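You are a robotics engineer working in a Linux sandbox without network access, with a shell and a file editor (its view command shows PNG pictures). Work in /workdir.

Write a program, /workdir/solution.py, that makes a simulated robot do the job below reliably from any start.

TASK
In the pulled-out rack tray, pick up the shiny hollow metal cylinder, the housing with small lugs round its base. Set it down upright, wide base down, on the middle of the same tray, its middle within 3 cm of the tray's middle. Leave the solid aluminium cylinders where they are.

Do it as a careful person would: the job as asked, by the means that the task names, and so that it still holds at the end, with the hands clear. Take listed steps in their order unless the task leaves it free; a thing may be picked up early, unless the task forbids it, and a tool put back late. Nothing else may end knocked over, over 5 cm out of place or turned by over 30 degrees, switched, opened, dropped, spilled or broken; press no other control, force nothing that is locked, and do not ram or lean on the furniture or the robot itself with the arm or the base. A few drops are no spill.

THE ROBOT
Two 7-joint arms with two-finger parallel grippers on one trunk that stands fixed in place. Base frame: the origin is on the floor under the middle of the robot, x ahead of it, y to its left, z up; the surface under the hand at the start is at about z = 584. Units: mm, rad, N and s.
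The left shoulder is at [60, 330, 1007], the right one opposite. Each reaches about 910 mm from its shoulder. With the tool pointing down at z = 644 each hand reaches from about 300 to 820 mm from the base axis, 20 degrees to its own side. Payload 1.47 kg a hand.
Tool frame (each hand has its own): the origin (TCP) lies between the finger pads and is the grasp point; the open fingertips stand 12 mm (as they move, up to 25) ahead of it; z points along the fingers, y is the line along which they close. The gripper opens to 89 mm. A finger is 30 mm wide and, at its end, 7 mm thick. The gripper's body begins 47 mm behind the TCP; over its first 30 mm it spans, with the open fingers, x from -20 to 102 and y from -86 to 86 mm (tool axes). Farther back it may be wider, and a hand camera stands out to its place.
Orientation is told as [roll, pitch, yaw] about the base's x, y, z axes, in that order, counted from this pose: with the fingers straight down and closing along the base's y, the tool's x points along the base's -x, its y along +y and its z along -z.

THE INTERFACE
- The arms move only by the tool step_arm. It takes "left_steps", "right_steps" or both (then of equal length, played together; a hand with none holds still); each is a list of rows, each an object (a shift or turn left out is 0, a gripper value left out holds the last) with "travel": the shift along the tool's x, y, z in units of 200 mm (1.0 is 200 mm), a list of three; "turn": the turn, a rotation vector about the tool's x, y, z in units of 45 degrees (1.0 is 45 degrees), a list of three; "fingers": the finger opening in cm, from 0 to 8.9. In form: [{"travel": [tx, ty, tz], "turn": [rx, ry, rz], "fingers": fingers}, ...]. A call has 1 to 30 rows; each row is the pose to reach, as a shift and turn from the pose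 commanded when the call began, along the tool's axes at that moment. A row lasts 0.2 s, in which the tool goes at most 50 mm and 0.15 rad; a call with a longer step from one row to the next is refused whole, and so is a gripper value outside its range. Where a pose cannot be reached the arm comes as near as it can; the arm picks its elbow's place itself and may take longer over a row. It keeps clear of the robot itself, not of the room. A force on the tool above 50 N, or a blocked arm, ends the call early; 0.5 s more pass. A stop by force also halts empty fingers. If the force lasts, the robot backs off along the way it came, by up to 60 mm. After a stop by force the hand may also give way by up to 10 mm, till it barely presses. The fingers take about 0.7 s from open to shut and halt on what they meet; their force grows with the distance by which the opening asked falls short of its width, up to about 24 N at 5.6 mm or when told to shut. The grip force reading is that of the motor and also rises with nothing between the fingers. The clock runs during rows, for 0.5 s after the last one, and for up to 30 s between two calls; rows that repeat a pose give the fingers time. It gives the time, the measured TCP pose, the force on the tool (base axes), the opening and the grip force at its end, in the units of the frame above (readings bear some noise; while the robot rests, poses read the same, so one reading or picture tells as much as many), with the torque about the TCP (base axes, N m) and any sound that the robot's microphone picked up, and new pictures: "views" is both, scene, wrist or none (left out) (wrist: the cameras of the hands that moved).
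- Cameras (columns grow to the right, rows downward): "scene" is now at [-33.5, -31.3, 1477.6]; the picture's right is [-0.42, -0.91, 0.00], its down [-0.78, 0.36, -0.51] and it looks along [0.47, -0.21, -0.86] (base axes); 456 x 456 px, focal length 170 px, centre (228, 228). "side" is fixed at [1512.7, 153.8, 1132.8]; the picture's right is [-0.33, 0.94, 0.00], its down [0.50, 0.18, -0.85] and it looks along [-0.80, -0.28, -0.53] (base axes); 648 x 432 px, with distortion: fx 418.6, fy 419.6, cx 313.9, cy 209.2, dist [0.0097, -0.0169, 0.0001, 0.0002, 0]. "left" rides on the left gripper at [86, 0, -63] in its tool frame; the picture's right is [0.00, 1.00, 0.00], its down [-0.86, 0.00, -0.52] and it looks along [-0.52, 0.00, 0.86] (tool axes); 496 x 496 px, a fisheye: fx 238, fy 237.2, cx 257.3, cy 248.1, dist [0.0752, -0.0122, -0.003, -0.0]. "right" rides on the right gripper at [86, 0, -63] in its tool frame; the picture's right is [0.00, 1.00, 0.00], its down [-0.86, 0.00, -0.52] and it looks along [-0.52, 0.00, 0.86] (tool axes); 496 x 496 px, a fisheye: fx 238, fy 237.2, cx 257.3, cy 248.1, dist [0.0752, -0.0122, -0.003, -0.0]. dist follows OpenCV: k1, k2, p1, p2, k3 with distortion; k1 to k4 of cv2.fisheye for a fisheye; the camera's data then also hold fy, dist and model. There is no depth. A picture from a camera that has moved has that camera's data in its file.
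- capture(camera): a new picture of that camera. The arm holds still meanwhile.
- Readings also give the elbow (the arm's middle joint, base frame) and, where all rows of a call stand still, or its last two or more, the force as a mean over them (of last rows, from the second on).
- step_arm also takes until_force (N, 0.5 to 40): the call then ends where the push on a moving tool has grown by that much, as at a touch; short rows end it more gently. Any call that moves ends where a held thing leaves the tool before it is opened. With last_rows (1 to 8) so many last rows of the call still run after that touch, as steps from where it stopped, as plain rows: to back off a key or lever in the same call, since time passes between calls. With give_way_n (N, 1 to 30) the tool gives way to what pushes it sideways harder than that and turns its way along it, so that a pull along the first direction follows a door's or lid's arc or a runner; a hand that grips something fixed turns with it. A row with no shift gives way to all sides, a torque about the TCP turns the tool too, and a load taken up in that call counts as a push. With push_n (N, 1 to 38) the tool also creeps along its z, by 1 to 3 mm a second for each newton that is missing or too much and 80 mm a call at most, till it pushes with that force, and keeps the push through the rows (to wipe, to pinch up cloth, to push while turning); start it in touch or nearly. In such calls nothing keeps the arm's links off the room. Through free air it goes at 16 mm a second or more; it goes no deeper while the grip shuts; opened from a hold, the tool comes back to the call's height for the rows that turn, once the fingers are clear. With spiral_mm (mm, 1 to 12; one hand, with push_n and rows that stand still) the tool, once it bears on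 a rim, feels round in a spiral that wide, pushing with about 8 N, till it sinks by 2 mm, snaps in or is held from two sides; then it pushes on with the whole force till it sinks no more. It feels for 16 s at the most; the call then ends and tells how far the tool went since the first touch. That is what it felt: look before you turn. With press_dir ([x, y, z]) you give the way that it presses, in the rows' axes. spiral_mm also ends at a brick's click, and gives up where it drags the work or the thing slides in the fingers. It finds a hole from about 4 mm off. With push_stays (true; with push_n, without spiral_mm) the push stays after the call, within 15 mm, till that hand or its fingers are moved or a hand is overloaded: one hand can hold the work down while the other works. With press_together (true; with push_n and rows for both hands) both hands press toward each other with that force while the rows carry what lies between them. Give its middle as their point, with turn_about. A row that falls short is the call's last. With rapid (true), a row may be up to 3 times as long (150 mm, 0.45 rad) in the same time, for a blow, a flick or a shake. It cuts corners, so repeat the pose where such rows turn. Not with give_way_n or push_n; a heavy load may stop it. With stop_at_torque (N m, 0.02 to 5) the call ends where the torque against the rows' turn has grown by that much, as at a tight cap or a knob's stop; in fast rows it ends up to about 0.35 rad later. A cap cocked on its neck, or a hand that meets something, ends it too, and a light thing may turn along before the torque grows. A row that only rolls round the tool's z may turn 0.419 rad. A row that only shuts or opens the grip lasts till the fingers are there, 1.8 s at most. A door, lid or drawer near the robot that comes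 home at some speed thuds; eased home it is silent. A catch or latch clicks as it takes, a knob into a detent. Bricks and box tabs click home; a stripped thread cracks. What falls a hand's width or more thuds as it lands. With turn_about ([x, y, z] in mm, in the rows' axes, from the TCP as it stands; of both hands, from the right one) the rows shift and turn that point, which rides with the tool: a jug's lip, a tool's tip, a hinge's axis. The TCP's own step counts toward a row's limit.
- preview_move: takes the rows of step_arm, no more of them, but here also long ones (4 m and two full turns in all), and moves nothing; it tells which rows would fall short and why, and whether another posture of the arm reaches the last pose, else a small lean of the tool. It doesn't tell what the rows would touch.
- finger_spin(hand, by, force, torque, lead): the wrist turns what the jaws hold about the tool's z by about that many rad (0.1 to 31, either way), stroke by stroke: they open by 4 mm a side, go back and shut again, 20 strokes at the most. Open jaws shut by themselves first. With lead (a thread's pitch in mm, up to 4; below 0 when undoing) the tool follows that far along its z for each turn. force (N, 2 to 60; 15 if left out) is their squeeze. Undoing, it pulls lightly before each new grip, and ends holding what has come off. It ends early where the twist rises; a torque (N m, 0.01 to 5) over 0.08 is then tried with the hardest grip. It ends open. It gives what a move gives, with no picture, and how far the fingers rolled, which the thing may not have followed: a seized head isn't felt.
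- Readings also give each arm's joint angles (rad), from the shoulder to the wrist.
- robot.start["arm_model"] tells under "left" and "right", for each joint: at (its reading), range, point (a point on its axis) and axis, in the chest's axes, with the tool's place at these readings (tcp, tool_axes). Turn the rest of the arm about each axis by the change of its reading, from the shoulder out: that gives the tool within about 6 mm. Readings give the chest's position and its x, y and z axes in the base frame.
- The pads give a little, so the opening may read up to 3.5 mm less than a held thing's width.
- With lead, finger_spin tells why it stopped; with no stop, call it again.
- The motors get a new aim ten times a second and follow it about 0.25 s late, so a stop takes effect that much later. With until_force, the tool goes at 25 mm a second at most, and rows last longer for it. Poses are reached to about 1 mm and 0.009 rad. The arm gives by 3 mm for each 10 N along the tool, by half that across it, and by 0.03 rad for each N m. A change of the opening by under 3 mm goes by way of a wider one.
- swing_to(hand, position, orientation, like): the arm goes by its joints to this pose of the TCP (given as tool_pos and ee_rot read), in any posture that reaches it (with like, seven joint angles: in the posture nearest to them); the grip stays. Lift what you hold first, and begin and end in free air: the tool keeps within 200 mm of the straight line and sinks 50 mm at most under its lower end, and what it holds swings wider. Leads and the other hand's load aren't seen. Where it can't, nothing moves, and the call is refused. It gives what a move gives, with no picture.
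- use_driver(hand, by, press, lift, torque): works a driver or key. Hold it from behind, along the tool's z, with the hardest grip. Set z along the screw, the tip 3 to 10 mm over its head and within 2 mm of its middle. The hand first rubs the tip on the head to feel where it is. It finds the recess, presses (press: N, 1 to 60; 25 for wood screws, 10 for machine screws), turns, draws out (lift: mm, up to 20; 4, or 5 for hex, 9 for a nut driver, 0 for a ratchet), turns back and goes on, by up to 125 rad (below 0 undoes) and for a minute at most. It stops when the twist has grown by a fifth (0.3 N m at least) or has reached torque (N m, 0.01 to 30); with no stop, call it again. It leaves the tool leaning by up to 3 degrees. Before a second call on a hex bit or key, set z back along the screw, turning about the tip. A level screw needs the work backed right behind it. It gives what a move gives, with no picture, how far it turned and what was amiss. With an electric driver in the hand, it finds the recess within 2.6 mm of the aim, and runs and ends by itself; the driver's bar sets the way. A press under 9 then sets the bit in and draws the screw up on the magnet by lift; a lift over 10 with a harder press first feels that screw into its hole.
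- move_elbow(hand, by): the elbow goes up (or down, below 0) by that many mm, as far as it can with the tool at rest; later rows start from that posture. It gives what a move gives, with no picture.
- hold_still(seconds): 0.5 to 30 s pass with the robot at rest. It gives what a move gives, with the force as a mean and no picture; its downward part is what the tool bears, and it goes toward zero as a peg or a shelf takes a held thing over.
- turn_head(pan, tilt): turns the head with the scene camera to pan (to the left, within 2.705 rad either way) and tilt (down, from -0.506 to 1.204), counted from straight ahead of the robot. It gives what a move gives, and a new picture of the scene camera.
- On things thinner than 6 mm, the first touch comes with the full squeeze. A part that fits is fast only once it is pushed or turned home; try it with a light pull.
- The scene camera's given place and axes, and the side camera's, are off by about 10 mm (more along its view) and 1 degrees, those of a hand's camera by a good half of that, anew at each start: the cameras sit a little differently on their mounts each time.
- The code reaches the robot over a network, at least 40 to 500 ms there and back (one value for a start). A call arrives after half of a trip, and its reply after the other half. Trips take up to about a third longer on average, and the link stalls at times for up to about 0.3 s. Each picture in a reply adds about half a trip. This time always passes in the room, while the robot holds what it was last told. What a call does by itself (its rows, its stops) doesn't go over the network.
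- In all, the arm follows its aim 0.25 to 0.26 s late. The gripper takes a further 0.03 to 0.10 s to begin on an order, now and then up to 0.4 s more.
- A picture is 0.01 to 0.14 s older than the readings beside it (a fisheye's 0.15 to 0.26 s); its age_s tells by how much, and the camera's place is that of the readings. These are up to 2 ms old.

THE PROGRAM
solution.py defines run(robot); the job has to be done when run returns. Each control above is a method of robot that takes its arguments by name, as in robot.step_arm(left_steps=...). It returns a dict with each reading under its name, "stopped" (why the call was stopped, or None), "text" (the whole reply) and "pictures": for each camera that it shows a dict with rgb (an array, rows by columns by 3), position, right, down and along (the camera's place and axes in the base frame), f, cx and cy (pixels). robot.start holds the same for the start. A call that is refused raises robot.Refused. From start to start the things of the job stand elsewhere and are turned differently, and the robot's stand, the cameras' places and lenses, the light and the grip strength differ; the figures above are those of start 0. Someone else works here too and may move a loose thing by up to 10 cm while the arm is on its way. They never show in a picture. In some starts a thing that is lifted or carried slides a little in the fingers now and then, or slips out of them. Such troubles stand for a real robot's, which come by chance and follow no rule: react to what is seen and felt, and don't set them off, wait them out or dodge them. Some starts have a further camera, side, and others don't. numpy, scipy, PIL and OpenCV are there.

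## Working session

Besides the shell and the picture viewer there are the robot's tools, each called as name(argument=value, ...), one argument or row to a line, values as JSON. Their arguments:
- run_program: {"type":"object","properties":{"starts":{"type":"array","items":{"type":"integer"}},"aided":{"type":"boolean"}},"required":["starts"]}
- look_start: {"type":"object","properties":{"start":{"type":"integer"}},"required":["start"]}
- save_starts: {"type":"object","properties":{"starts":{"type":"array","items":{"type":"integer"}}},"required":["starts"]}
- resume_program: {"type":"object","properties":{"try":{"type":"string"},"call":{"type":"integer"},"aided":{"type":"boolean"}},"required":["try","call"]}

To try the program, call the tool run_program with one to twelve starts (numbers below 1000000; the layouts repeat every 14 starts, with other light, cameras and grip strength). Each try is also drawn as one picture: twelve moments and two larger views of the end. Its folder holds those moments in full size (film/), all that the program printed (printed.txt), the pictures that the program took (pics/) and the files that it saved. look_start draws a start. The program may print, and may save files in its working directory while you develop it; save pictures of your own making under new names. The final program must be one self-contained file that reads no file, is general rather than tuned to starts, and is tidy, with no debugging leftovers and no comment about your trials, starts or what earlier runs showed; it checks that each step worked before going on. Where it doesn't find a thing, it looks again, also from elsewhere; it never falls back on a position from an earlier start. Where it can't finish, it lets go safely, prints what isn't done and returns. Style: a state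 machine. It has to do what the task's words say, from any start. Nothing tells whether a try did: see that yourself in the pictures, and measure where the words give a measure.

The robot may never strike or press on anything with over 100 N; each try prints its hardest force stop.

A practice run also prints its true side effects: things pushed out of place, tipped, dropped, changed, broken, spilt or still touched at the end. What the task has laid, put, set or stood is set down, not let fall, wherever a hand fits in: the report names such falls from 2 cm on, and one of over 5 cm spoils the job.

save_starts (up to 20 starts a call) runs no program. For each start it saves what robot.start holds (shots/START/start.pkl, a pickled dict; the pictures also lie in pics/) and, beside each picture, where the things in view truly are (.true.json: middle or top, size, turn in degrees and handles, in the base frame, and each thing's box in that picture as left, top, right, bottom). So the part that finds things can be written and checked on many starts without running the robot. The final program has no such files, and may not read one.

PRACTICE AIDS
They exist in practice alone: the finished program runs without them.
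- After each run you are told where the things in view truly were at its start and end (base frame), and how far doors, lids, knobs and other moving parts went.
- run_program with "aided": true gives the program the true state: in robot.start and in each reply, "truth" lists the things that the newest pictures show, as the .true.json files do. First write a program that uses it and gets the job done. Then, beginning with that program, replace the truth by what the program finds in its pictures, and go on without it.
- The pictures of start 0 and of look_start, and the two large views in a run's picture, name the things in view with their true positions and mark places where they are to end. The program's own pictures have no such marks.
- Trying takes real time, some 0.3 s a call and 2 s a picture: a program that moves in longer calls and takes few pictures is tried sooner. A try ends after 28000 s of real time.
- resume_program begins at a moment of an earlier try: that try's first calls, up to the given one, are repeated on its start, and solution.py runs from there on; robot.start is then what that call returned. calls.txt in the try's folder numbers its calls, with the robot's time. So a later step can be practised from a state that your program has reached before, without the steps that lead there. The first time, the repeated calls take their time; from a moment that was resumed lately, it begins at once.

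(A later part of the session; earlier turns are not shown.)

```bash
cd /workdir; ls; wc -l main.py; cat main.py
```

```text
dev
list.py
main.py
mont.py
pics
runs
shots
solution.py
start0
viz
659 main.py
"""Pick up the lugged housing and stand it on the middle of the pulled-out rack tray.

The right hand does the work and its camera does the looking. The speckled mat of the
tray serves to calibrate that camera, and its four edges give the tray's middle. The
housing is known by its rim and lug eyes, gripped across its neck, carried low round the
other cylinders and set down by touch. Lengths are in mm, angles in degrees.
"""

import itertools
from dataclasses import dataclass
from enum import Enum, auto

import cv2
import numpy as np
from scipy import ndimage
from scipy.optimize import least_squares
from scipy.spatial.transform import Rotation

# The housing; heights are above its foot.
RIM_HEIGHT, RIM_RADII = 56.0, (29.2, 34.6)
LUG_HEIGHT, LUG_RADII, LUG_CIRCLE, LUG_PITCH = 18.0, (3.0, 7.0), 51.5, 60.0
HOUSING_RADIUS = 59.0
NECK_WIDTHS = (66.0, 79.0)
LEAST_WEIGHT = 2.0
LEAST_RIM_SCORE, LEAST_LUG_SCORE = 0.32, 0.17

# The tray.
ROUGH_MAT_Z, MAT_Z_SPREAD = 584.0, 2.0
MAT_SIZE, MAT_SIZE_SLACK = (1000.0, 505.0), 30.0
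AIMED_WITHIN, ASKED_WITHIN = 10.0, 30.0

# The robot.
SHOULDER = np.array([60.0, -330.0])
LEFT_PARKING = (480.0, 260.0, 890.0)
WORKSPACE = ((100.0, -750.0), (1450.0, 150.0))
TOOL_DOWN = np.diag([-1.0, 1.0, -1.0])
GRIP_POINT = np.array([0.0, 0.0, 11.0])
OPEN = 89.0
MOUNT_SPREAD = (6.0, 6.0, 6.0, 0.01, 0.01, 0.01)
READING_SPREAD = (0.5, 0.5, 0.5, 0.002, 0.002, 0.001)

# Heights of the grip point above the mat.
GRIP_HEIGHT, CARRY_HEIGHT, AIM_HEIGHT, HOVER_HEIGHT, CLEAR_HEIGHT = 48.0, 86.0, 90.0, 150.0, 240.0

# Poses to look from, round by round: x, offset from the tray's centre line, height, yaw, lean.
LOOKOUTS = (
    ((430, 0, 280, 10, 0), (700, 0, 280, 10, -20), (680, 0, 200, 175, 15), (500, 0, 220, 80, 15)),
    ((400, 40, 260, 30, 20), (760, 40, 300, 15, -25), (720, 40, 260, 100, 0), (560, 40, 260, 175, 0)),
    ((760, 0, 260, 150, 25), (660, 80, 320, 15, -25), (380, -40, 200, 60, 15), (480, 100, 200, 30, 15)),
)
MOST_SETBACKS, MOST_AIMS = 14, 6


class Setback(Exception):
    """A step did not work, and the job has to be taken up again from a safe pose."""


class Impossible(Exception):
    """The job cannot be finished."""


# ---------------------------------------------------------------- pictures

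def heading(degrees):
    angle = np.radians(degrees)
    return np.stack([np.cos(angle), np.sin(angle)], -1)


def smooth(image, sigma):
    return cv2.GaussianBlur(image, (0, 0), sigma)


def log_colours(image):
    return np.log(np.maximum(image, 0) + 8)


def peak(score):
    """The highest value of a score map, and its column and row to a fraction of a cell."""
    row, col = np.unravel_index(np.argmax(score), score.shape)
    spot = np.array([col, row], float)
    if 0 < row < score.shape[0] - 1 and 0 < col < score.shape[1] - 1:
        lines = score[row, col - 1:col + 2], score[row - 1:row + 2, col]
        for axis, (before, top, after) in enumerate(lines):
            spot[axis] += 0.5 * (before - after) / min(before - 2 * top + after, -1e-9)
    return float(score[row, col]), spot


class Grid:
    """A level raster in the base frame, with columns along x and rows along y."""

    def __init__(self, low, high, cell):
        self.low, self.cell = np.array(low, float), cell
        xs, ys = (np.arange(a, b + cell / 2, cell) for a, b in zip(low, high))
        self.xy = np.stack(np.meshgrid(xs, ys), -1)
        self.shape = self.xy.shape[:2]

    def to_xy(self, col_row):
        return self.low + self.cell * np.asarray(col_row, float)

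    def sample(self, values, xy):
        cols, rows = np.moveaxis((np.atleast_2d(xy) - self.low) / self.cell, -1, 0)
        return ndimage.map_coordinates(values, [rows, cols], order=1)


class View:
    """A picture of the hand's fisheye camera.

    All views share one mount array: the shift and turn of the camera from its given pose.
    """

    def __init__(self, picture, mount):
        self.lens, self.mount = picture, mount
        self.rgb = np.asarray(picture["rgb"], np.float32)
        self.given_place = np.array(picture["position"], float)
        self.given_axes = np.array([picture[k] for k in ("right", "down", "along")], float).T

    def pose(self, mount=None):
        mount = self.mount if mount is None else mount
        return (self.given_place + self.given_axes @ mount[:3],
                self.given_axes @ Rotation.from_rotvec(mount[3:]).as_matrix())

    def rays(self, xy, z):
        """Points of a level plane in the camera's frame."""
        place, axes = self.pose()
        return (xy - place[:2]) @ axes[:2] + (z - place[2]) * axes[2]

    def on_plane(self, rays, z, mount):
        place, axes = self.pose(mount)
        ways = rays @ axes.T
        return place[:2] + ways[:, :2] * (z - place[2]) / ways[:, 2:]

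    def rectify(self, grid, z):
        """The picture laid on a level plane, where that plane is seen, and mm per pixel there."""
        lens, rays = self.lens, self.rays(grid.xy, z)
        side = np.hypot(rays[..., 0], rays[..., 1]) + 1e-9
        angle = np.arctan2(side, rays[..., 2])
        scale = angle * np.polyval([*lens["dist"][3::-1], 1.0], angle ** 2) / side
        right, down = scale * rays[..., 0], scale * rays[..., 1]
        cols = (lens["cx"] + lens["f"] * right).astype(np.float32)
        rows = (lens["cy"] + lens["fy"] * down).astype(np.float32)
        height, width = self.rgb.shape[:2]
        in_frame = (angle < 1.02) & (cols > 2) & (cols < width - 3) & (rows > 2) & (rows < height - 3)
        fingers = (down > 0.06) & (abs(right) > 0.26) & (abs(right) < 0.56 + 0.8 * down)
        palm = down > 0.56
        above = max(self.pose()[0][2] - z, 1.0)
        pixel = np.linalg.norm(rays, axis=-1) ** 1.5 / np.sqrt(above) / lens["f"]
        return cv2.remap(self.rgb, cols, rows, cv2.INTER_CUBIC), in_frame & ~fingers & ~palm, pixel


def match_speckles(views, grid, z, search):
    """For each two views, the rays along which they see the same patches of the mat."""
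    half = 12
    wide = half + search
    patterns = []
    for view in views:
        image, seen, pixel = view.rectify(grid, z)
        colours = log_colours(image)
        fine = smooth(colours, 0.8) - smooth(colours, 3)
        plain = seen & (pixel < 3) & (smooth(np.abs(fine).mean(2), 2) < 0.14)
        patterns.append((view, fine, ndimage.minimum_filter(plain, 2 * half + 1, mode="constant")))
    cells = list(itertools.product(*(range(wide, n - wide, 2 * half) for n in grid.shape)))
    matches = []
    for (first, fine1, usable1), (second, fine2, usable2) in itertools.combinations(patterns, 2):
        here, there = [], []
        for row, col in (cell for cell in cells if usable1[cell] and usable2[cell]):
            patch = fine1[row - half:row + half + 1, col - half:col + half + 1]
            area = fine2[row - wide:row + wide + 1, col - wide:col + wide + 1]
            score = cv2.matchTemplate(area, patch, cv2.TM_CCOEFF_NORMED)
            best, spot = peak(score)
            if best > 0.5 and (score > 0.7 * best).sum() < 25 and abs(spot - search).max() < search:
                here.append((col, row))
                there.append(spot - search + (col, row))
        if here:
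            matches.append((first, first.rays(grid.to_xy(here), z),
                            second, second.rays(grid.to_xy(there), z)))
    return matches


def calibrate(views, mount):
    """Set the mount so that all views agree on the mat. Gives the mat's height, or None.

    Each view is also allowed a little play of its own, for the errors of the arm's readings.
    """
    grid = Grid(*WORKSPACE, 2.0)
    spread = np.r_[MAT_Z_SPREAD, MOUNT_SPREAD, np.tile(READING_SPREAD, len(views))]
    expected = np.r_[ROUGH_MAT_Z, np.zeros(len(spread) - 1)]

    def gaps(guess, matches):
        mounts = dict(zip(views, guess[1:7] + guess[7:].reshape(-1, 6)))
        return np.concatenate([first.on_plane(rays1, guess[0], mounts[first])
                               - second.on_plane(rays2, guess[0], mounts[second])
                               for first, rays1, second, rays2 in matches])

    def misfit(guess, matches):
        return np.r_[gaps(guess, matches).ravel() / 0.3, (guess - expected) / spread]

    best = expected
    mount[:] = 0
    for search in (22, 5):
        found = match_speckles(views, grid, best[0], search)
        if len(found) < 4 or sum(len(match[1]) for match in found) < 40:
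            return None
        best = least_squares(misfit, best, args=(found,), loss="soft_l1", x_scale=spread,
                             max_nfev=30).x
        mount[:] = best[1:7]
    return best[0] if np.median(np.linalg.norm(gaps(best, found), axis=1)) < 1 else None


def map_mat(views, grid, z):
    """Two masks: where the views show the dark, red-speckled mat, and where they show anything."""
    votes, weights = np.zeros(grid.shape), np.zeros(grid.shape)
    for view in views:
        image, seen, pixel = view.rectify(grid, z)
        near = seen & (pixel < 3)
        if near.sum() < 500:
            continue
        colours = log_colours(image)
        red = colours[..., 0] - colours[..., 1]
        speckle = smooth(np.abs(smooth(red, 0.7) - smooth(red, 2.5)), 2) * np.maximum(pixel, 1.8)
        strong = np.percentile(speckle[near], 70)
        light = cv2.medianBlur(np.ascontiguousarray(colours[..., 1]), 5)
        light -= np.median(light[near & (speckle >= strong)])
        weight = (seen & (pixel < 6)) / pixel ** 2
        votes += weight * ((speckle > 0.4 * strong) & (light > -0.8) & (light < 0.35))
        weights += weight
    bare = ndimage.median_filter(votes > 0.5 * weights, 7)
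    labels, count = ndimage.label(ndimage.binary_opening(bare, iterations=3))
    if count:
        bare = labels == 1 + np.argmax(np.bincount(labels.ravel())[1:])
    return bare, weights > 0


def mat_outline(bare, seen, grid):
    """The middle and the size (long side first) of the mat, or None unless four edges show."""
    filled = ndimage.binary_fill_holes(bare)
    border = ndimage.binary_dilation(filled) & ~ndimage.binary_erosion(filled)
    border &= ndimage.binary_erosion(seen, iterations=4)
    if not border.any():
        return None
    centre = grid.xy[filled].mean(0)
    points = grid.xy[border] - centre

    def edge(direction):
        """The length and the distance of the longest straight border in that direction."""
        counts, distances = np.histogram(points @ heading(direction), np.arange(100, 800))
        lengths = ndimage.gaussian_filter1d(counts * grid.cell / 2, 3) * 7.5
        return lengths.max(), distances[np.argmax(lengths)] + 0.5

    sides = np.arange(0, 360, 90)
    turn = max(np.arange(-45, 45, 0.5), key=lambda t: sum(edge(t + side)[0] for side in sides))
    lengths, distances = np.array([edge(turn + side) for side in sides]).T
    if lengths.min() < 40:
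        return None
    return centre + distances @ heading(turn + sides) / 2, np.sort(distances[:2] + distances[2:])[::-1]


def ring_score(view, grid, z, radii):
    """How much each cell looks like the middle of a light, level ring at that height (1 at most)."""
    image, seen, _ = view.rectify(grid, z)
    grey = smooth(np.sqrt(np.maximum(image.mean(2), 0)), 0.6)
    slope_y, slope_x = np.gradient(grey, grid.cell)
    weight = seen / (np.hypot(slope_x, slope_y) + 0.2)
    reach = int(radii[1] / grid.cell) + 3
    y, x = np.mgrid[-reach:reach + 1, -reach:reach + 1] * grid.cell
    radius = np.hypot(x, y) + 1e-9
    inner, outer = (np.exp(-((radius - edge) / grid.cell) ** 2) for edge in radii)
    edges = 0.5 * (inner / inner.sum() - outer / outer.sum()) / radius
    return sum(cv2.filter2D((slope * weight).astype(np.float32), -1, edges * way,
                            borderType=cv2.BORDER_CONSTANT)
               for slope, way in ((slope_x, x), (slope_y, y)))


@dataclass
class Housing:
    middle: np.ndarray
    lug_turn: float


def find_housing(view, mat_z):
    """The housing, if the view shows it upright on the mat: a rim right above a circle of lugs."""
    grid = Grid(*WORKSPACE, 2.0)
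    rough = grid.to_xy(peak(ring_score(view, grid, mat_z + RIM_HEIGHT, RIM_RADII))[1])
    grid = Grid(rough - 80, rough + 80, 0.8)
    rim_score, spot = peak(ring_score(view, grid, mat_z + RIM_HEIGHT, RIM_RADII))
    middle = grid.to_xy(spot)

    eyes = ring_score(view, grid, mat_z + LUG_HEIGHT, LUG_RADII)
    turns = np.arange(0, LUG_PITCH, 0.5)
    lugs = LUG_CIRCLE * heading(turns[:, None] + np.arange(0, 360, LUG_PITCH))
    feet = Grid(middle - 3, middle + 3, 0.75).xy.reshape(-1, 1, 1, 2)
    lug_scores = grid.sample(eyes, feet + lugs).mean(2).max(0)
    if rim_score < LEAST_RIM_SCORE or lug_scores.max() < LEAST_LUG_SCORE:
        return None
    return Housing(middle, turns[np.argmax(lug_scores)])


# ---------------------------------------------------------------- plans

def free_room(bare, grid, housing_places):
    """Each cell's distance from the nearest wall or thing, not counting the housing."""
    taken = ~bare
    for place in housing_places:
        taken &= np.linalg.norm(grid.xy - place, axis=-1) > HOUSING_RADIUS + 30
    taken = ndimage.binary_opening(taken, np.ones((11, 11)))
    return ndimage.distance_transform_edt(~taken) * grid.cell


def free_spot(room, grid, middle):
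    """The spot nearest to the middle where the housing fits, or None."""
    off = np.linalg.norm(grid.xy - middle, axis=-1)
    fits = (off < ASKED_WITHIN - AIMED_WITHIN) & (room > HOUSING_RADIUS + 5)
    return grid.xy[fits][np.argmin(off[fits])] if fits.any() else None


def way_round(room, grid, start, goal):
    """The corner of a short, two-legged way that keeps the housing off walls and cylinders."""
    corners = np.vstack([(start + goal) / 2, grid.xy[::8, ::8][room[::8, ::8] > HOUSING_RADIUS]])
    cost = np.r_[0.0, np.full(len(corners) - 1, 5.0)]
    for end in (start, goal):
        lack = np.maximum(HOUSING_RADIUS + 45 - grid.sample(room, np.linspace(corners, end, 40)), 0)
        cost += np.linalg.norm(corners - end, axis=1) * np.mean(1 + (lack / 5) ** 2, axis=0)
    return corners[np.argmin(cost)]


def easy_yaw(xy):
    """The yaw at which the leaning hand points inward when near the shoulder, outward when far.

    That keeps the wrist from straightening close in, and adds reach far out.
    """
    x, y = xy - SHOULDER
    return np.degrees(np.arctan2(y, x)) + np.interp(np.hypot(x, y), (440, 610), (25, 175))


def lean_to_reach(xy):
    return np.interp(np.linalg.norm(xy - SHOULDER), (730, 790), (15, 32))


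def grip_yaw(housing, near):
    """The yaw closest to the given one that lays a finger on one of the neck's flats."""
    across_lugs = housing.lug_turn + 90
    return across_lugs + LUG_PITCH * round((near - across_lugs) / LUG_PITCH)


# ---------------------------------------------------------------- the hand

class Hand:
    """One gripper. A pose is [x, y, z, yaw, lean] of the grip point, near the fingertips.

    The lean is a turn about the closing line that raises the camera, so the pads stay upright.
    """

    def __init__(self, robot, side):
        self.robot, self.side, self.reply = robot, side, robot.start

    def reading(self, name):
        return np.asarray(self.reply[f"{self.side}_{name}"], float)

    @property
    def axes(self):
        return Rotation.from_euler("xyz", self.reading("ee_rot")).as_matrix() @ TOOL_DOWN

    @property
    def pose(self):
        _, lean, yaw = np.degrees(self.reading("ee_rot"))
        return np.r_[self.reading("tool_pos") + self.axes @ GRIP_POINT, (yaw + 70) % 360 - 70, lean]

    @property
    def load(self):
        """The downward force on the tool, in N."""
        return -self.reading("ft_force")[2]

    @property
    def is_open(self):
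        return self.reading("opening") > OPEN - 3

    @property
    def holds_neck(self):
        narrow, wide = NECK_WIDTHS
        return narrow < self.reading("opening") < wide and self.reading("finger_force") > 3

    def play(self, rows, **options):
        self.reply = self.robot.step_arm(**{f"{self.side}_steps": rows}, **options)
        return not self.reply["stopped"]

    def row_to(self, pose):
        axes = Rotation.from_euler("ZY", pose[3:], degrees=True).as_matrix() @ TOOL_DOWN
        shift = self.axes.T @ (pose[:3] - axes @ GRIP_POINT - self.reading("tool_pos"))
        turn = Rotation.from_matrix(self.axes.T @ axes).as_rotvec(degrees=True)
        return {"travel": (shift / 200).tolist(), "turn": (turn / 45).tolist()}

    def follow(self, poses, speed=150.0, **options):
        """Go through the poses at that many mm a second. False if something stopped the hand."""
        poses = np.vstack([self.pose, poses])
        legs = np.diff(poses, axis=0)
        needed = np.maximum(np.linalg.norm(legs[:, :3], axis=1) / (0.2 * speed),
                            np.linalg.norm(legs[:, 3:], axis=1) / 7)
        marks = np.r_[0, np.cumsum(needed + 1e-6)]
        ticks = np.linspace(0, marks[-1], int(np.ceil(marks[-1])) + 1)[1:]
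        path = np.column_stack([np.interp(ticks, marks, column) for column in poses.T])
        for part in np.array_split(path, np.ceil(len(path) / 24)):
            rows = [self.row_to(pose) for pose in part]
            if not self.play(rows + rows[-1:] * 3, **options):
                return False
            if np.abs(self.pose - part[-1]).max() > 10:
                raise Setback(f"the {self.side} hand fell short of its aim")
        return True

    def move(self, pose, speed=150.0, **options):
        if not self.follow([pose], speed, **options):
            raise Setback(self.reply["stopped"])

    def pose_at_height(self, z):
        pose = self.pose
        pose[2] = z
        return pose

    def set_opening(self, width):
        self.play([{"fingers": width / 10}] * 3)

    def press_down(self, force):
        self.play([{"travel": [0, 0, 0]}] * 6, push_n=force, press_dir=(-self.axes[2]).tolist())


# ---------------------------------------------------------------- the job

class State(Enum):
    PARK = auto()
    SURVEY = auto()
    SEARCH = auto()
    AIM = auto()
    GRIP = auto()
    LIFT = auto()
    CARRY = auto()
    SET_DOWN = auto()
    CHECK = auto()
    RECOVER = auto()
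    GIVE_UP = auto()
    END = auto()


class Job:
    """The state machine: each state is the method of its name, and gives the next state."""

    def __init__(self, robot):
        self.robot = robot
        self.hand = Hand(robot, "right")
        self.grid = Grid(*WORKSPACE, 2.5)
        self.mount = np.zeros(6)
        self.mat_z = ROUGH_MAT_Z
        self.middle = self.goal = self.room = self.housing = None
        self.setbacks, self.trouble = 0, None

    def run(self):
        state = State.PARK
        while state is not State.END:
            try:
                state = getattr(self, state.name.lower())()
            except (Setback, self.robot.Refused) as trouble:
                print(f"{state.name}: {trouble}")
                self.setbacks, self.trouble = self.setbacks + 1, trouble
                state = State.RECOVER if self.setbacks <= MOST_SETBACKS else State.GIVE_UP
            except Impossible as trouble:
                self.trouble, state = trouble, State.GIVE_UP

    def park(self):
        """Take the left hand out of the way."""
        left = Hand(self.robot, "left")
        left.reply = self.hand.reply = self.robot.hold_still(seconds=0.5)
        left.move([*LEFT_PARKING, 0, 0])
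        return State.SURVEY

    def survey(self):
        """Calibrate the camera, and find the tray's middle and what stands on the tray."""
        views = [self.look()]
        for lookouts in LOOKOUTS:
            for lookout in lookouts:
                views.append(self.look_from(lookout, self.centre_line(views)))
            mat_z = calibrate(views[-9:], self.mount)
            if mat_z is None:
                continue
            self.mat_z = mat_z
            bare, seen = map_mat(views, self.grid, mat_z)
            outline = mat_outline(bare, seen, self.grid)
            if outline and np.abs(outline[1] - MAT_SIZE).max() < MAT_SIZE_SLACK:
                break
        else:
            raise Impossible("the tray's four edges were not found")
        sightings = list(filter(None, (find_housing(view, mat_z) for view in views)))
        self.middle = outline[0]
        self.room = free_room(bare, self.grid, [housing.middle for housing in sightings])
        self.goal = free_spot(self.room, self.grid, self.middle)
        if self.goal is None:
            raise Setback("something else stands on the tray's middle")
        self.housing = sightings[-1] if sightings else None
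        return State.AIM if self.housing else State.SEARCH

    def search(self):
        """Look for the housing from here, and then from all the lookouts."""
        if self.spot_housing(self.look()):
            return State.AIM
        for lookout in itertools.chain(*LOOKOUTS):
            if self.spot_housing(self.look_from(lookout, self.middle[1])):
                return State.AIM
        raise Impossible("no upright housing was found in the tray")

    def aim(self):
        """Bring the open fingers just above the neck, following the housing if it has moved."""
        yaw, lean = easy_yaw(self.housing.middle), lean_to_reach(self.goal)
        for _ in range(MOST_AIMS):
            pose = self.hand.pose
            off = np.linalg.norm(pose[:2] - self.housing.middle)
            if abs(yaw - easy_yaw(self.housing.middle)) > LUG_PITCH / 2 + 5:
                yaw = easy_yaw(self.housing.middle)
            yaw = grip_yaw(self.housing, yaw)
            low = pose[2] < self.mat_z + AIM_HEIGHT + 10
            if low and off < 4 and abs(yaw - pose[3]) < 5:
                return State.GRIP
            hover = self.hover_pose(self.housing.middle, yaw, lean)
            if (low and off < 20) or np.abs(hover - pose).max() < 20:
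                self.hand.move([*self.housing.middle, self.mat_z + AIM_HEIGHT, yaw, lean], 80)
            else:
                self.rise()
                self.hand.move(hover)
            if not self.spot_housing(self.look()):
                raise Setback("the housing is no longer where it was seen")
        raise Setback("the hand did not settle above the housing")

    def grip(self):
        """Lower the fingers round the neck and shut them."""
        yaw = grip_yaw(self.housing, self.hand.pose[3])
        above, round_neck = ([*self.housing.middle, self.mat_z + height, yaw, lean_to_reach(self.goal)]
                             for height in (RIM_HEIGHT + 15, GRIP_HEIGHT))
        if not self.hand.follow([above, round_neck], 20, until_force=8):
            raise Setback("a finger met something on the way down")
        self.hand.set_opening(0)
        if not self.hand.holds_neck:
            raise Setback("the fingers did not shut on the neck")
        return State.LIFT

    def lift(self):
        """Lift the housing a little, so that it has not far to fall should it slip."""
        self.hand.move(self.hand.pose_at_height(self.mat_z + CARRY_HEIGHT), 40)
        if not self.hand.holds_neck or self.hand.load < LEAST_WEIGHT:
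            raise Setback("the housing did not come up with the hand")
        return State.CARRY

    def carry(self):
        """Take the housing round the cylinders to the middle, stopping at any touch."""
        start = self.hand.pose
        corner = way_round(self.room, self.grid, start[:2], self.goal)
        way = np.vstack([np.linspace(start[:2], corner, 11), np.linspace(corner, self.goal, 11)[1:]])
        yaws = np.array([easy_yaw(xy) for xy in way])
        yaws += np.linspace(start[3] - yaws[0], 0, len(way))
        poses = [[*xy, self.mat_z + CARRY_HEIGHT, yaw, start[4]] for xy, yaw in zip(way, yaws)]
        arrived = self.hand.follow(poses[1:], 100, until_force=8)
        if not self.hand.holds_neck:
            raise Setback("the housing slipped out of the fingers")
        if not arrived:
            self.goal = None
            here = self.hand.pose
            back = way[max(np.argmin(np.linalg.norm(way - here[:2], axis=1)) - 2, 0)]
            self.hand.move([*back, *here[2:]], 40)
            raise Setback("something was in the housing's way")
        return State.SET_DOWN

    def set_down(self):
        """Lower the housing until the mat bears it, then let go."""
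        self.lower_onto_mat()
        if not self.hand.holds_neck:
            raise Setback("the housing slipped out before it stood")
        self.let_go()
        return State.CHECK

    def check(self):
        """Take the hand well clear, and see that the housing stands upright on the middle."""
        self.hand.move(self.hand.pose_at_height(self.mat_z + CLEAR_HEIGHT))
        if not self.spot_housing(self.look()):
            raise Setback("the housing is not seen standing upright")
        off = np.linalg.norm(self.housing.middle - self.middle)
        if np.linalg.norm(self.housing.middle - self.goal) > AIMED_WITHIN:
            raise Setback(f"the housing stands {off:.0f} mm from the tray's middle")
        print(f"Done: the housing stands upright, {off:.0f} mm from the tray's middle.")
        return State.END

    def recover(self):
        """Put down what is still held, and take up the job again."""
        self.make_safe()
        return State.PARK if self.goal is None else State.SEARCH

    def give_up(self):
        try:
            self.make_safe()
        except (Setback, self.robot.Refused) as trouble:
            print(f"The hand could not be taken clear: {trouble}")
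        print(f"Not done: the housing is not set on the tray's middle, because {self.trouble}.")
        return State.END

    # Helpers that the states share.

    def look(self):
        return View(self.robot.capture(camera="right")["pictures"]["right"], self.mount)

    def look_from(self, lookout, centre_line):
        x, aside, height, yaw, lean = lookout
        self.hand.move([x, centre_line + aside, self.mat_z + height, yaw, lean])
        return self.look()

    def centre_line(self, views):
        """The y midway between the sides of as much of the mat as the views show."""
        across = self.grid.xy[map_mat(views, self.grid, self.mat_z)[0]][:, 1]
        return np.percentile(across, (3, 97)).mean() if len(across) > 5000 else SHOULDER[1] / 2

    def spot_housing(self, view):
        self.housing = find_housing(view, self.mat_z)
        return self.housing is not None

    def hover_pose(self, xy, yaw, lean):
        """A pose above that spot, drawn toward the tray's centre line to stay off the rack."""
        y = xy[1] if self.middle is None else np.clip(xy[1], self.middle[1] - 90, self.middle[1] + 90)
        return np.array([xy[0], y, self.mat_z + HOVER_HEIGHT, yaw, lean])

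    def rise(self):
        """Go straight up past the rim, then on to where the hand clears all on the tray."""
        pose = self.hand.pose
        if pose[2] < self.mat_z + HOVER_HEIGHT - 10:
            past_rim = self.hand.pose_at_height(max(pose[2], self.mat_z + AIM_HEIGHT) + 10)
            if not self.hand.follow([past_rim, self.hover_pose(pose[:2], *pose[3:])], 80):
                raise Setback("the hand was stopped on its way up")

    def lower_onto_mat(self):
        """Go down to a touch, then press lightly, which also rights a housing that hangs askew."""
        self.hand.follow([self.hand.pose_at_height(self.mat_z + GRIP_HEIGHT - 3)], 12, until_force=5)
        for _ in range(4):
            if not self.hand.holds_neck:
                return
            self.hand.press_down(6)
            if self.hand.load < 0:
                return
        raise Setback("the mat did not take the housing's weight")

    def let_go(self):
        for _ in range(2):
            if not self.hand.is_open:
                self.hand.set_opening(OPEN)
        if self.hand.holds_neck:
            raise Setback("the fingers did not open")
        self.rise()

    def make_safe(self):
        self.hand.reply = self.robot.hold_still(seconds=0.5)
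        if self.hand.holds_neck:
            self.lower_onto_mat()
        elif self.hand.reading("opening") < 2:
            self.rise()
        self.let_go()


def run(robot):
    Job(robot).run()
```

```bash
cd /workdir; cat dev/mk.sh dev/trace.py; ls runs; ls runs/005_*
```

```text
#!/bin/bash
cd /workdir
sed 's/^    if rim_score < LEAST_RIM_SCORE/    _say("   score",round(rim_score,2),round(float(lug_scores.max()),2),middle,turns[np.argmax(lug_scores)],"camz",round(view.given_place[2]))\n&/' main.py > solution.py
cat dev/trace.py "$@" >> solution.py
python3 -c "import solution"


# ---- practice-only tracing
import pickle as _pk
_LOG=[]; _T=[]
def _say(*a): _T.append(' '.join(str(x) for x in a))
np.set_printoptions(precision=1,suppress=True,linewidth=200)
_play=Hand.play
def _p(self,rows,**o):
    r=_play(self,rows,**o); l=self.reply; h=self.side
    _say('  ',l['t'],len(rows),','.join(o),self.pose,'F',l[h+'_ft_force'],'open',l[h+'_opening'],l[h+'_finger_force'],'q',np.round(l[h+'_joint angles'],2).tolist(),'elb',np.round(l[h+'_elbow']).astype(int).tolist(),(l['stopped'] or '')[:70])
    return r
Hand.play=_p
_look=Job.look
def _l(self):
    v=_look(self); _LOG.append(dict(pic=v.lens,pose=self.hand.pose)); return v
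Job.look=_l
for _s in State:
    if _s is State.END: continue
    def _w(f,n):
        def g(self):
            _say(n,'housing',self.housing,'middle',self.middle,'z',round(self.mat_z,1)); return f(self)
        return g
    setattr(Job,_s.name.lower(),_w(getattr(Job,_s.name.lower()),_s.name))
def _body(j): j.run()
def run(robot):
    j=Job(robot)
    try: _body(j)
    finally:
        open('trace.txt','w').write('\n'.join(_T)+'\n')
        _pk.dump(dict(views=_LOG,mount=j.mount,z=j.mat_z,middle=j.middle),open('log.pkl','wb'))
002_start0
003_start0
004_start1
004_start10
004_start11
004_start12
004_start2
004_start3
004_start4
004_start5
004_start6
004_start7
004_start8
004_start9
005_start10
005_start5
005_start7
005_start8
runs/005_start10:
calls.txt
film
film.png
log.pkl
pics
printed.txt
solution.py
trace.txt

runs/005_start5:
calls.txt
film
film.png
log.pkl
pics
printed.txt
solution.py
trace.txt

runs/005_start7:
calls.txt
film
film.png
log.pkl
pics
printed.txt
solution.py
trace.txt

runs/005_start8:
calls.txt
film
film.png
log.pkl
pics
printed.txt
solution.py
trace.txt
```

```bash
cd /workdir; cat runs/005_start5/printed.txt; cut -c1-230 runs/005_start5/trace.txt
```

```text
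CARRY: the housing slipped out of the fingers
LIFT: stopped in row 5 (right hand): the held thing left the tool; the commanded pose is now the measured one
CARRY: the housing slipped out of the fingers
LIFT: stopped in row 8 (right hand): the held thing left the tool; the commanded pose is now the measured one
LIFT: stopped in row 5 (right hand): the held thing left the tool; the commanded pose is now the measured one
Done: the housing stands upright, 1 mm from the tray's middle.
PARK housing None middle None z 584.0
   4.6 15  [480.2 260.1 890.    0.    0. ] F [-0.3, 0.0, -0.9] open 88.9 0.2 q [0.2, -0.06, -0.04, 2.31, -0.0, 0.89, -2.98] elb [97, 325, 1305] 
SURVEY housing None middle None z 584.0
   7.3 10  [ 429.3 -292.9  864.5    9.8   -0.1] F [0.3, 1.0, 0.4] open 88.8 0.0 q [-0.83, -0.32, 0.92, 2.52, 0.34, 0.84, 2.81] elb [49, -257, 1295] 
   10.7 13  [ 701.8 -293.1  862.7   10.3  -19.8] F [0.8, 0.6, 1.0] open 88.8 0.0 q [-0.06, 0.46, 0.12, 1.83, 0.0, 0.51, 2.99] elb [237, -335, 1248] 
   14.6 16  [ 689.2 -295.8  821.7   95.7   -1.7] F [0.3, 0.1, -0.1] open 88.8 0.0 q [-0.23, 0.71, 0.36, 1.47, -0.24, 1.01, 1.66] elb [286, -362, 1195] 
   18.1 15  [ 679.4 -296.8  784.3  175.3   15. ] F [0.2, -0.3, 0.4] open 88.8 0.1 q [-0.42, 0.65, 0.52, 1.84, -0.65, 0.54, 0.59] elb [266, -390, 1210] 
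   22.3 17  [ 500.7 -296.   804.5   80.1   14.8] F [0.6, -0.1, -0.3] open 88.8 0.1 q [-0.1, 0.22, 0.28, 2.24, -0.42, 0.82, 2.23] elb [175, -328, 1284] 
   score 0.77 0.49 [ 331.1 -269.5] 38.5 camz 913
   score 0.67 0.68 [ 331.7 -269.3] 39.0 camz 938
   score 0.2 0.05 [819.8   1.6] 28.5 camz 902
   score 0.15 0.08 [ 653.8 -589. ] 9.5 camz 877
   score 0.76 0.41 [ 330.8 -269.6] 39.0 camz 898
AIM housing Housing(middle=array([ 330.8, -269.6]), lug_turn=np.float64(39.0)) middle [ 744.1 -294.9] z 584.7
   27.3 14  [ 330.7 -269.2  735.     8.9   15.1] F [0.2, 0.6, 1.0] open 88.8 0.1 q [1.1, 0.12, -0.86, 2.69, 0.19, 0.64, 3.06] elb [129, -285, 1297] 
   score 0.42 0.55 [ 331.9 -269.7] 39.0 camz 828
   29.4 7  [ 331.6 -270.2  673.9    8.9   15.1] F [0.3, -0.1, 0.4] open 88.8 0.1 q [0.92, 0.41, -0.59, 2.64, 0.58, 0.5, 2.77] elb [176, -224, 1259] 
   score 0.43 0.33 [ 331.5 -269.3] 39.0 camz 767
GRIP housing Housing(middle=array([ 331.5, -269.3]), lug_turn=np.float64(39.0)) middle [ 744.1 -294.9] z 584.7
   32.9 14 until_force [ 332.1 -268.   632.7    8.9   14.8] F [-0.4, 0.2, 0.3] open 88.8 0.0 q [0.79, 0.56, -0.41, 2.57, 0.77, 0.41, 2.63] elb [215, -204, 1229] 
   34.2 3  [ 332.2 -268.5  633.2    8.9   14.8] F [-0.3, -0.3, 1.9] open 74.2 20.0 q [0.79, 0.56, -0.42, 2.57, 0.77, 0.41, 2.63] elb [213, -206, 1231] 
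LIFT housing Housing(middle=array([ 331.5, -269.3]), lug_turn=np.float64(39.0)) middle [ 744.1 -294.9] z 584.7
   36.3 8  [ 331.6 -269.1  670.5    8.8   14.8] F [0.8, -0.3, -4.5] open 74.1 19.2 q [0.92, 0.42, -0.58, 2.64, 0.6, 0.49, 2.76] elb [176, -221, 1257] 
CARRY housing Housing(middle=array([ 331.5, -269.3]), lug_turn=np.float64(39.0)) middle [ 744.1 -294.9] z 584.7
   46.2 20 until_force [ 562.9 -282.1  673.1   78.9   14.6] F [-0.4, -0.1, -0.1] open 0.1 15.5 q [0.64, 0.76, -0.47, 1.98, 0.16, 0.58, 1.9] elb [265, -208, 1188] stopped in row 17 (right hand): the held thing left the tool; the co
RECOVER housing Housing(middle=array([ 331.5, -269.3]), lug_turn=np.float64(39.0)) middle [ 744.1 -294.9] z 584.7
   49.2 7  [ 563.1 -281.5  735.2   78.9   14.7] F [-0.5, 1.0, -1.3] open 0.1 16.0 q [0.69, 0.61, -0.54, 2.0, 0.1, 0.7, 1.91] elb [238, -219, 1220] 
   51.0 3  [ 563.  -281.7  735.2   78.9   14.7] F [-0.3, 0.4, 0.1] open 88.7 0.0 q [0.69, 0.61, -0.54, 2.0, 0.1, 0.7, 1.91] elb [238, -219, 1220] 
SEARCH housing Housing(middle=array([ 331.5, -269.3]), lug_turn=np.float64(39.0)) middle [ 744.1 -294.9] z 584.7
   score 0.63 0.59 [ 556.9 -283.7] 45.0 camz 828
AIM housing Housing(middle=array([ 556.9, -283.7]), lug_turn=np.float64(45.0)) middle [ 744.1 -294.9] z 584.7
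   53.1 7  [ 556.6 -284.   674.1   74.9   14.9] F [-0.2, 0.4, 0.1] open 88.7 0.1 q [0.65, 0.76, -0.48, 1.98, 0.18, 0.61, 1.94] elb [261, -209, 1189] 
   score 0.57 0.34 [ 556.8 -283.1] 45.0 camz 767
GRIP housing Housing(middle=array([ 556.8, -283.1]), lug_turn=np.float64(45.0)) middle [ 744.1 -294.9] z 584.7
   56.6 14 until_force [ 557.2 -283.5  633.1   74.8   15.1] F [-0.6, 0.1, 0.5] open 88.7 0.1 q [0.62, 0.86, -0.44, 1.95, 0.21, 0.54, 1.95] elb [278, -200, 1162] 
   58.1 3  [ 557.2 -283.2  633.6   75.1   15.1] F [-0.4, -0.7, 4.7] open 74.2 19.4 q [0.62, 0.86, -0.44, 1.95, 0.21, 0.53, 1.95] elb [278, -200, 1162] 
LIFT housing Housing(middle=array([ 556.8, -283.1]), lug_turn=np.float64(45.0)) middle [ 744.1 -294.9] z 584.7
   59.6 8  [ 558.7 -283.5  662.    75.3   14.8] F [-0.7, 1.3, 0.4] open 0.2 15.0 q [0.64, 0.79, -0.47, 1.97, 0.19, 0.58, 1.94] elb [268, -207, 1180] stopped in row 5 (right hand): the held thing left the tool; the comma
RECOVER housing Housing(middle=array([ 556.8, -283.1]), lug_turn=np.float64(45.0)) middle [ 744.1 -294.9] z 584.7
   62.8 8  [ 558.6 -284.1  734.8   75.3   14.8] F [-1.2, -0.4, 0.6] open 0.2 15.1 q [0.71, 0.61, -0.56, 2.01, 0.12, 0.71, 1.95] elb [236, -218, 1220] 
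   64.6 3  [ 558.7 -284.2  734.8   75.3   14.8] F [0.1, -0.7, 0.5] open 89.0 0.1 q [0.71, 0.62, -0.56, 2.01, 0.12, 0.71, 1.95] elb [236, -218, 1220] 
SEARCH housing Housing(middle=array([ 556.8, -283.1]), lug_turn=np.float64(45.0)) middle [ 744.1 -294.9] z 584.7
   score 0.65 0.57 [ 556.6 -284.8] 45.0 camz 827
AIM housing Housing(middle=array([ 556.6, -284.8]), lug_turn=np.float64(45.0)) middle [ 744.1 -294.9] z 584.7
   66.7 7  [ 556.2 -284.2  674.9   75.    14.8] F [0.0, 0.2, 0.1] open 89.0 0.1 q [0.65, 0.76, -0.48, 1.98, 0.18, 0.61, 1.94] elb [262, -206, 1187] 
   score 0.59 0.36 [ 556.6 -283.9] 45.0 camz 768
GRIP housing Housing(middle=array([ 556.6, -283.9]), lug_turn=np.float64(45.0)) middle [ 744.1 -294.9] z 584.7
   70.2 14 until_force [ 557.  -283.9  633.    74.8   15. ] F [0.4, 0.3, -0.6] open 89.0 0.1 q [0.62, 0.86, -0.44, 1.94, 0.22, 0.54, 1.94] elb [278, -202, 1164] 
   71.9 3  [ 557.2 -283.9  633.3   74.9   15. ] F [-0.1, 0.0, 5.5] open 74.4 19.9 q [0.62, 0.86, -0.44, 1.94, 0.22, 0.54, 1.94] elb [278, -202, 1164] 
LIFT housing Housing(middle=array([ 556.6, -283.9]), lug_turn=np.float64(45.0)) middle [ 744.1 -294.9] z 584.7
   74.1 8  [ 557.2 -283.6  669.9   74.8   14.9] F [-0.5, -0.5, -4.1] open 73.9 19.5 q [0.66, 0.77, -0.49, 1.98, 0.19, 0.6, 1.94] elb [262, -204, 1183] 
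CARRY housing Housing(middle=array([ 556.6, -283.9]), lug_turn=np.float64(45.0)) middle [ 744.1 -294.9] z 584.7
   79.8 22 until_force [ 685.7 -291.4  674.4  175.7   15.2] F [0.0, 0.2, -0.8] open 43.1 3.4 q [-0.0, 0.84, 0.06, 1.79, -0.28, 0.26, 0.37] elb [315, -329, 1164] stopped in row 17 (right hand): the held thing left the tool; the com
RECOVER housing Housing(middle=array([ 556.6, -283.9]), lug_turn=np.float64(45.0)) middle [ 744.1 -294.9] z 584.7
   82.8 7  [ 685.3 -291.1  734.9  175.8   15.3] F [-0.2, -0.1, 0.2] open 0.0 15.4 q [-0.03, 0.69, 0.09, 1.84, -0.26, 0.36, 0.34] elb [286, -330, 1201] 
   84.6 3  [ 685.3 -291.   734.8  175.8   15.3] F [-0.2, -0.3, -0.8] open 88.8 0.0 q [-0.03, 0.69, 0.09, 1.84, -0.26, 0.36, 0.34] elb [286, -330, 1201] 
SEARCH housing Housing(middle=array([ 556.6, -283.9]), lug_turn=np.float64(45.0)) middle [ 744.1 -294.9] z 584.7
   score 0.68 0.6 [ 683.3 -286.9] 27.5 camz 828
AIM housing Housing(middle=array([ 683.3, -286.9]), lug_turn=np.float64(27.5)) middle [ 744.1 -294.9] z 584.7
   86.7 7  [ 683.6 -286.7  674.4  177.5   14.9] F [0.3, 0.1, 0.3] open 88.8 0.0 q [0.0, 0.83, 0.06, 1.8, -0.28, 0.26, 0.34] elb [313, -327, 1167] 
   score 0.67 0.39 [ 683.  -286.8] 27.0 camz 767
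GRIP housing Housing(middle=array([ 683. , -286.8]), lug_turn=np.float64(27.0)) middle [ 744.1 -294.9] z 584.7
   90.2 14 until_force [ 683.1 -287.1  633.   177.4   15.2] F [-0.1, 1.0, 0.0] open 88.8 0.0 q [0.01, 0.94, 0.04, 1.75, -0.28, 0.19, 0.35] elb [327, -323, 1136] 
   91.7 3  [ 683.2 -287.3  633.3  176.9   15.2] F [1.6, -0.2, 0.6] open 73.9 19.4 q [0.01, 0.94, 0.04, 1.75, -0.28, 0.19, 0.35] elb [331, -326, 1140] 
LIFT housing Housing(middle=array([ 683. , -286.8]), lug_turn=np.float64(27.0)) middle [ 744.1 -294.9] z 584.7
   94.4 8  [ 683.2 -286.6  669.9  176.9   15.2] F [0.1, -1.2, 0.3] open 0.0 16.3 q [0.0, 0.84, 0.06, 1.8, -0.27, 0.24, 0.34] elb [316, -326, 1162] stopped in row 8 (right hand): the held thing left the tool; the comma
RECOVER housing Housing(middle=array([ 683. , -286.8]), lug_turn=np.float64(27.0)) middle [ 744.1 -294.9] z 584.7
   97.6 8  [ 683.1 -286.5  734.9  177.    15. ] F [-0.4, 0.3, -0.3] open 0.0 16.0 q [-0.02, 0.69, 0.09, 1.84, -0.25, 0.36, 0.32] elb [284, -331, 1198] 
   99.4 3  [ 682.9 -286.6  734.6  176.9   15.2] F [0.5, -0.4, 0.6] open 88.4 0.1 q [-0.02, 0.69, 0.09, 1.85, -0.24, 0.35, 0.31] elb [287, -330, 1199] 
SEARCH housing Housing(middle=array([ 683. , -286.8]), lug_turn=np.float64(27.0)) middle [ 744.1 -294.9] z 584.7
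   score 0.65 0.58 [ 682.9 -286.9] 27.5 camz 828
AIM housing Housing(middle=array([ 682.9, -286.9]), lug_turn=np.float64(27.5)) middle [ 744.1 -294.9] z 584.7
   101.5 7  [ 683.1 -286.5  674.9  177.4   15.1] F [0.6, -0.4, -0.4] open 88.4 0.1 q [0.0, 0.83, 0.06, 1.8, -0.26, 0.25, 0.32] elb [312, -325, 1166] 
   score 0.67 0.38 [ 682.8 -286.6] 27.0 camz 768
GRIP housing Housing(middle=array([ 682.8, -286.6]), lug_turn=np.float64(27.0)) middle [ 744.1 -294.9] z 584.7
   105.0 14 until_force [ 681.7 -287.1  632.5  177.    14.8] F [0.4, -0.2, 0.2] open 88.4 0.2 q [0.03, 0.94, 0.03, 1.75, -0.26, 0.2, 0.35] elb [328, -323, 1141] 
   106.5 3  [ 682.4 -287.4  632.8  177.    14.7] F [0.4, -0.2, -0.1] open 74.3 20.1 q [0.03, 0.94, 0.03, 1.75, -0.26, 0.21, 0.35] elb [328, -323, 1141] 
LIFT housing Housing(middle=array([ 682.8, -286.6]), lug_turn=np.float64(27.0)) middle [ 744.1 -294.9] z 584.7
   107.9 8  [ 684.6 -287.5  656.4  176.9   15.4] F [0.3, -0.3, 0.2] open 0.0 15.9 q [0.01, 0.88, 0.05, 1.78, -0.26, 0.22, 0.33] elb [320, -327, 1153] stopped in row 5 (right hand): the held thing left the tool; the comma
RECOVER housing Housing(middle=array([ 682.8, -286.6]), lug_turn=np.float64(27.0)) middle [ 744.1 -294.9] z 584.7
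   111.1 8  [ 684.  -287.6  734.2  177.    15.4] F [-0.1, 0.3, -0.5] open 0.0 16.7 q [-0.02, 0.69, 0.09, 1.85, -0.23, 0.35, 0.3] elb [286, -328, 1200] 
   112.9 3  [ 683.8 -287.3  735.2  177.    15.3] F [0.0, 0.5, 0.2] open 88.8 0.1 q [-0.02, 0.69, 0.09, 1.85, -0.23, 0.35, 0.3] elb [286, -333, 1201] 
SEARCH housing Housing(middle=array([ 682.8, -286.6]), lug_turn=np.float64(27.0)) middle [ 744.1 -294.9] z 584.7
   score 0.66 0.59 [ 684.4 -287.5] 28.5 camz 828
AIM housing Housing(middle=array([ 684.4, -287.5]), lug_turn=np.float64(28.5)) middle [ 744.1 -294.9] z 584.7
   115.0 7  [ 684.4 -287.6  674.4  178.5   14.8] F [-0.2, -0.5, 0.1] open 88.8 0.0 q [0.0, 0.83, 0.06, 1.79, -0.25, 0.26, 0.3] elb [313, -329, 1163] 
   score 0.68 0.39 [ 683.8 -287.2] 28.0 camz 767
GRIP housing Housing(middle=array([ 683.8, -287.2]), lug_turn=np.float64(28.0)) middle [ 744.1 -294.9] z 584.7
   118.5 14 until_force [ 683.8 -287.6  632.6  177.9   15. ] F [1.0, 0.8, -0.7] open 88.8 0.1 q [0.01, 0.94, 0.04, 1.75, -0.25, 0.2, 0.31] elb [325, -326, 1138] 
   120.0 3  [ 684.6 -287.3  633.1  177.8   15. ] F [0.8, -0.3, -0.9] open 74.3 19.1 q [0.02, 0.94, 0.04, 1.74, -0.25, 0.2, 0.31] elb [325, -326, 1138] 
LIFT housing Housing(middle=array([ 683.8, -287.2]), lug_turn=np.float64(28.0)) middle [ 744.1 -294.9] z 584.7
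   122.2 8  [ 684.4 -287.2  669.8  177.8   14.9] F [0.8, 0.0, -4.6] open 74.3 19.3 q [0.0, 0.85, 0.06, 1.79, -0.24, 0.25, 0.3] elb [316, -327, 1162] 
CARRY housing Housing(middle=array([ 683.8, -287.2]), lug_turn=np.float64(28.0)) middle [ 744.1 -294.9] z 584.7
   125.8 7 until_force [ 744.5 -294.1  671.   177.9   15.2] F [-0.1, -0.8, -4.0] open 74.3 19.6 q [-0.01, 1.0, 0.08, 1.49, -0.22, 0.4, 0.25] elb [336, -330, 1125] 
SET_DOWN housing Housing(middle=array([ 683.8, -287.2]), lug_turn=np.float64(28.0)) middle [ 744.1 -294.9] z 584.7
   130.2 21 until_force [ 746.  -294.9  633.5  178.3   15.2] F [0.0, 0.3, -3.1] open 74.0 19.3 q [-0.01, 1.09, 0.07, 1.43, -0.22, 0.37, 0.24] elb [344, -329, 1095] stopped in row 19 (right hand): the force on the tool changed by a
   131.9 6 push_n,press_dir [ 746.4 -295.   633.8  178.3   15.4] F [2.8, -1.2, 1.4] open 74.0 19.0 q [-0.01, 1.09, 0.07, 1.43, -0.22, 0.36, 0.24] elb [344, -329, 1095] 
   134.3 3  [ 745.7 -295.1  633.9  178.3   15.3] F [0.6, 0.1, -0.4] open 88.9 0.2 q [-0.01, 1.09, 0.07, 1.43, -0.22, 0.36, 0.24] elb [344, -329, 1095] 
   136.9 10  [ 745.4 -295.3  732.1  178.3   15.3] F [-0.1, -0.5, 0.4] open 88.9 0.0 q [-0.03, 0.86, 0.1, 1.54, -0.2, 0.49, 0.22] elb [316, -332, 1159] 
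CHECK housing Housing(middle=array([ 683.8, -287.2]), lug_turn=np.float64(28.0)) middle [ 744.1 -294.9] z 584.7
   138.8 7  [ 745.  -295.   823.9  178.2   15.5] F [0.3, 0.7, -0.8] open 88.9 0.1 q [-0.05, 0.69, 0.13, 1.55, -0.16, 0.65, 0.19] elb [285, -336, 1201] 
   score 0.67 0.64 [ 745.2 -294.4] 29.0 camz 918
```

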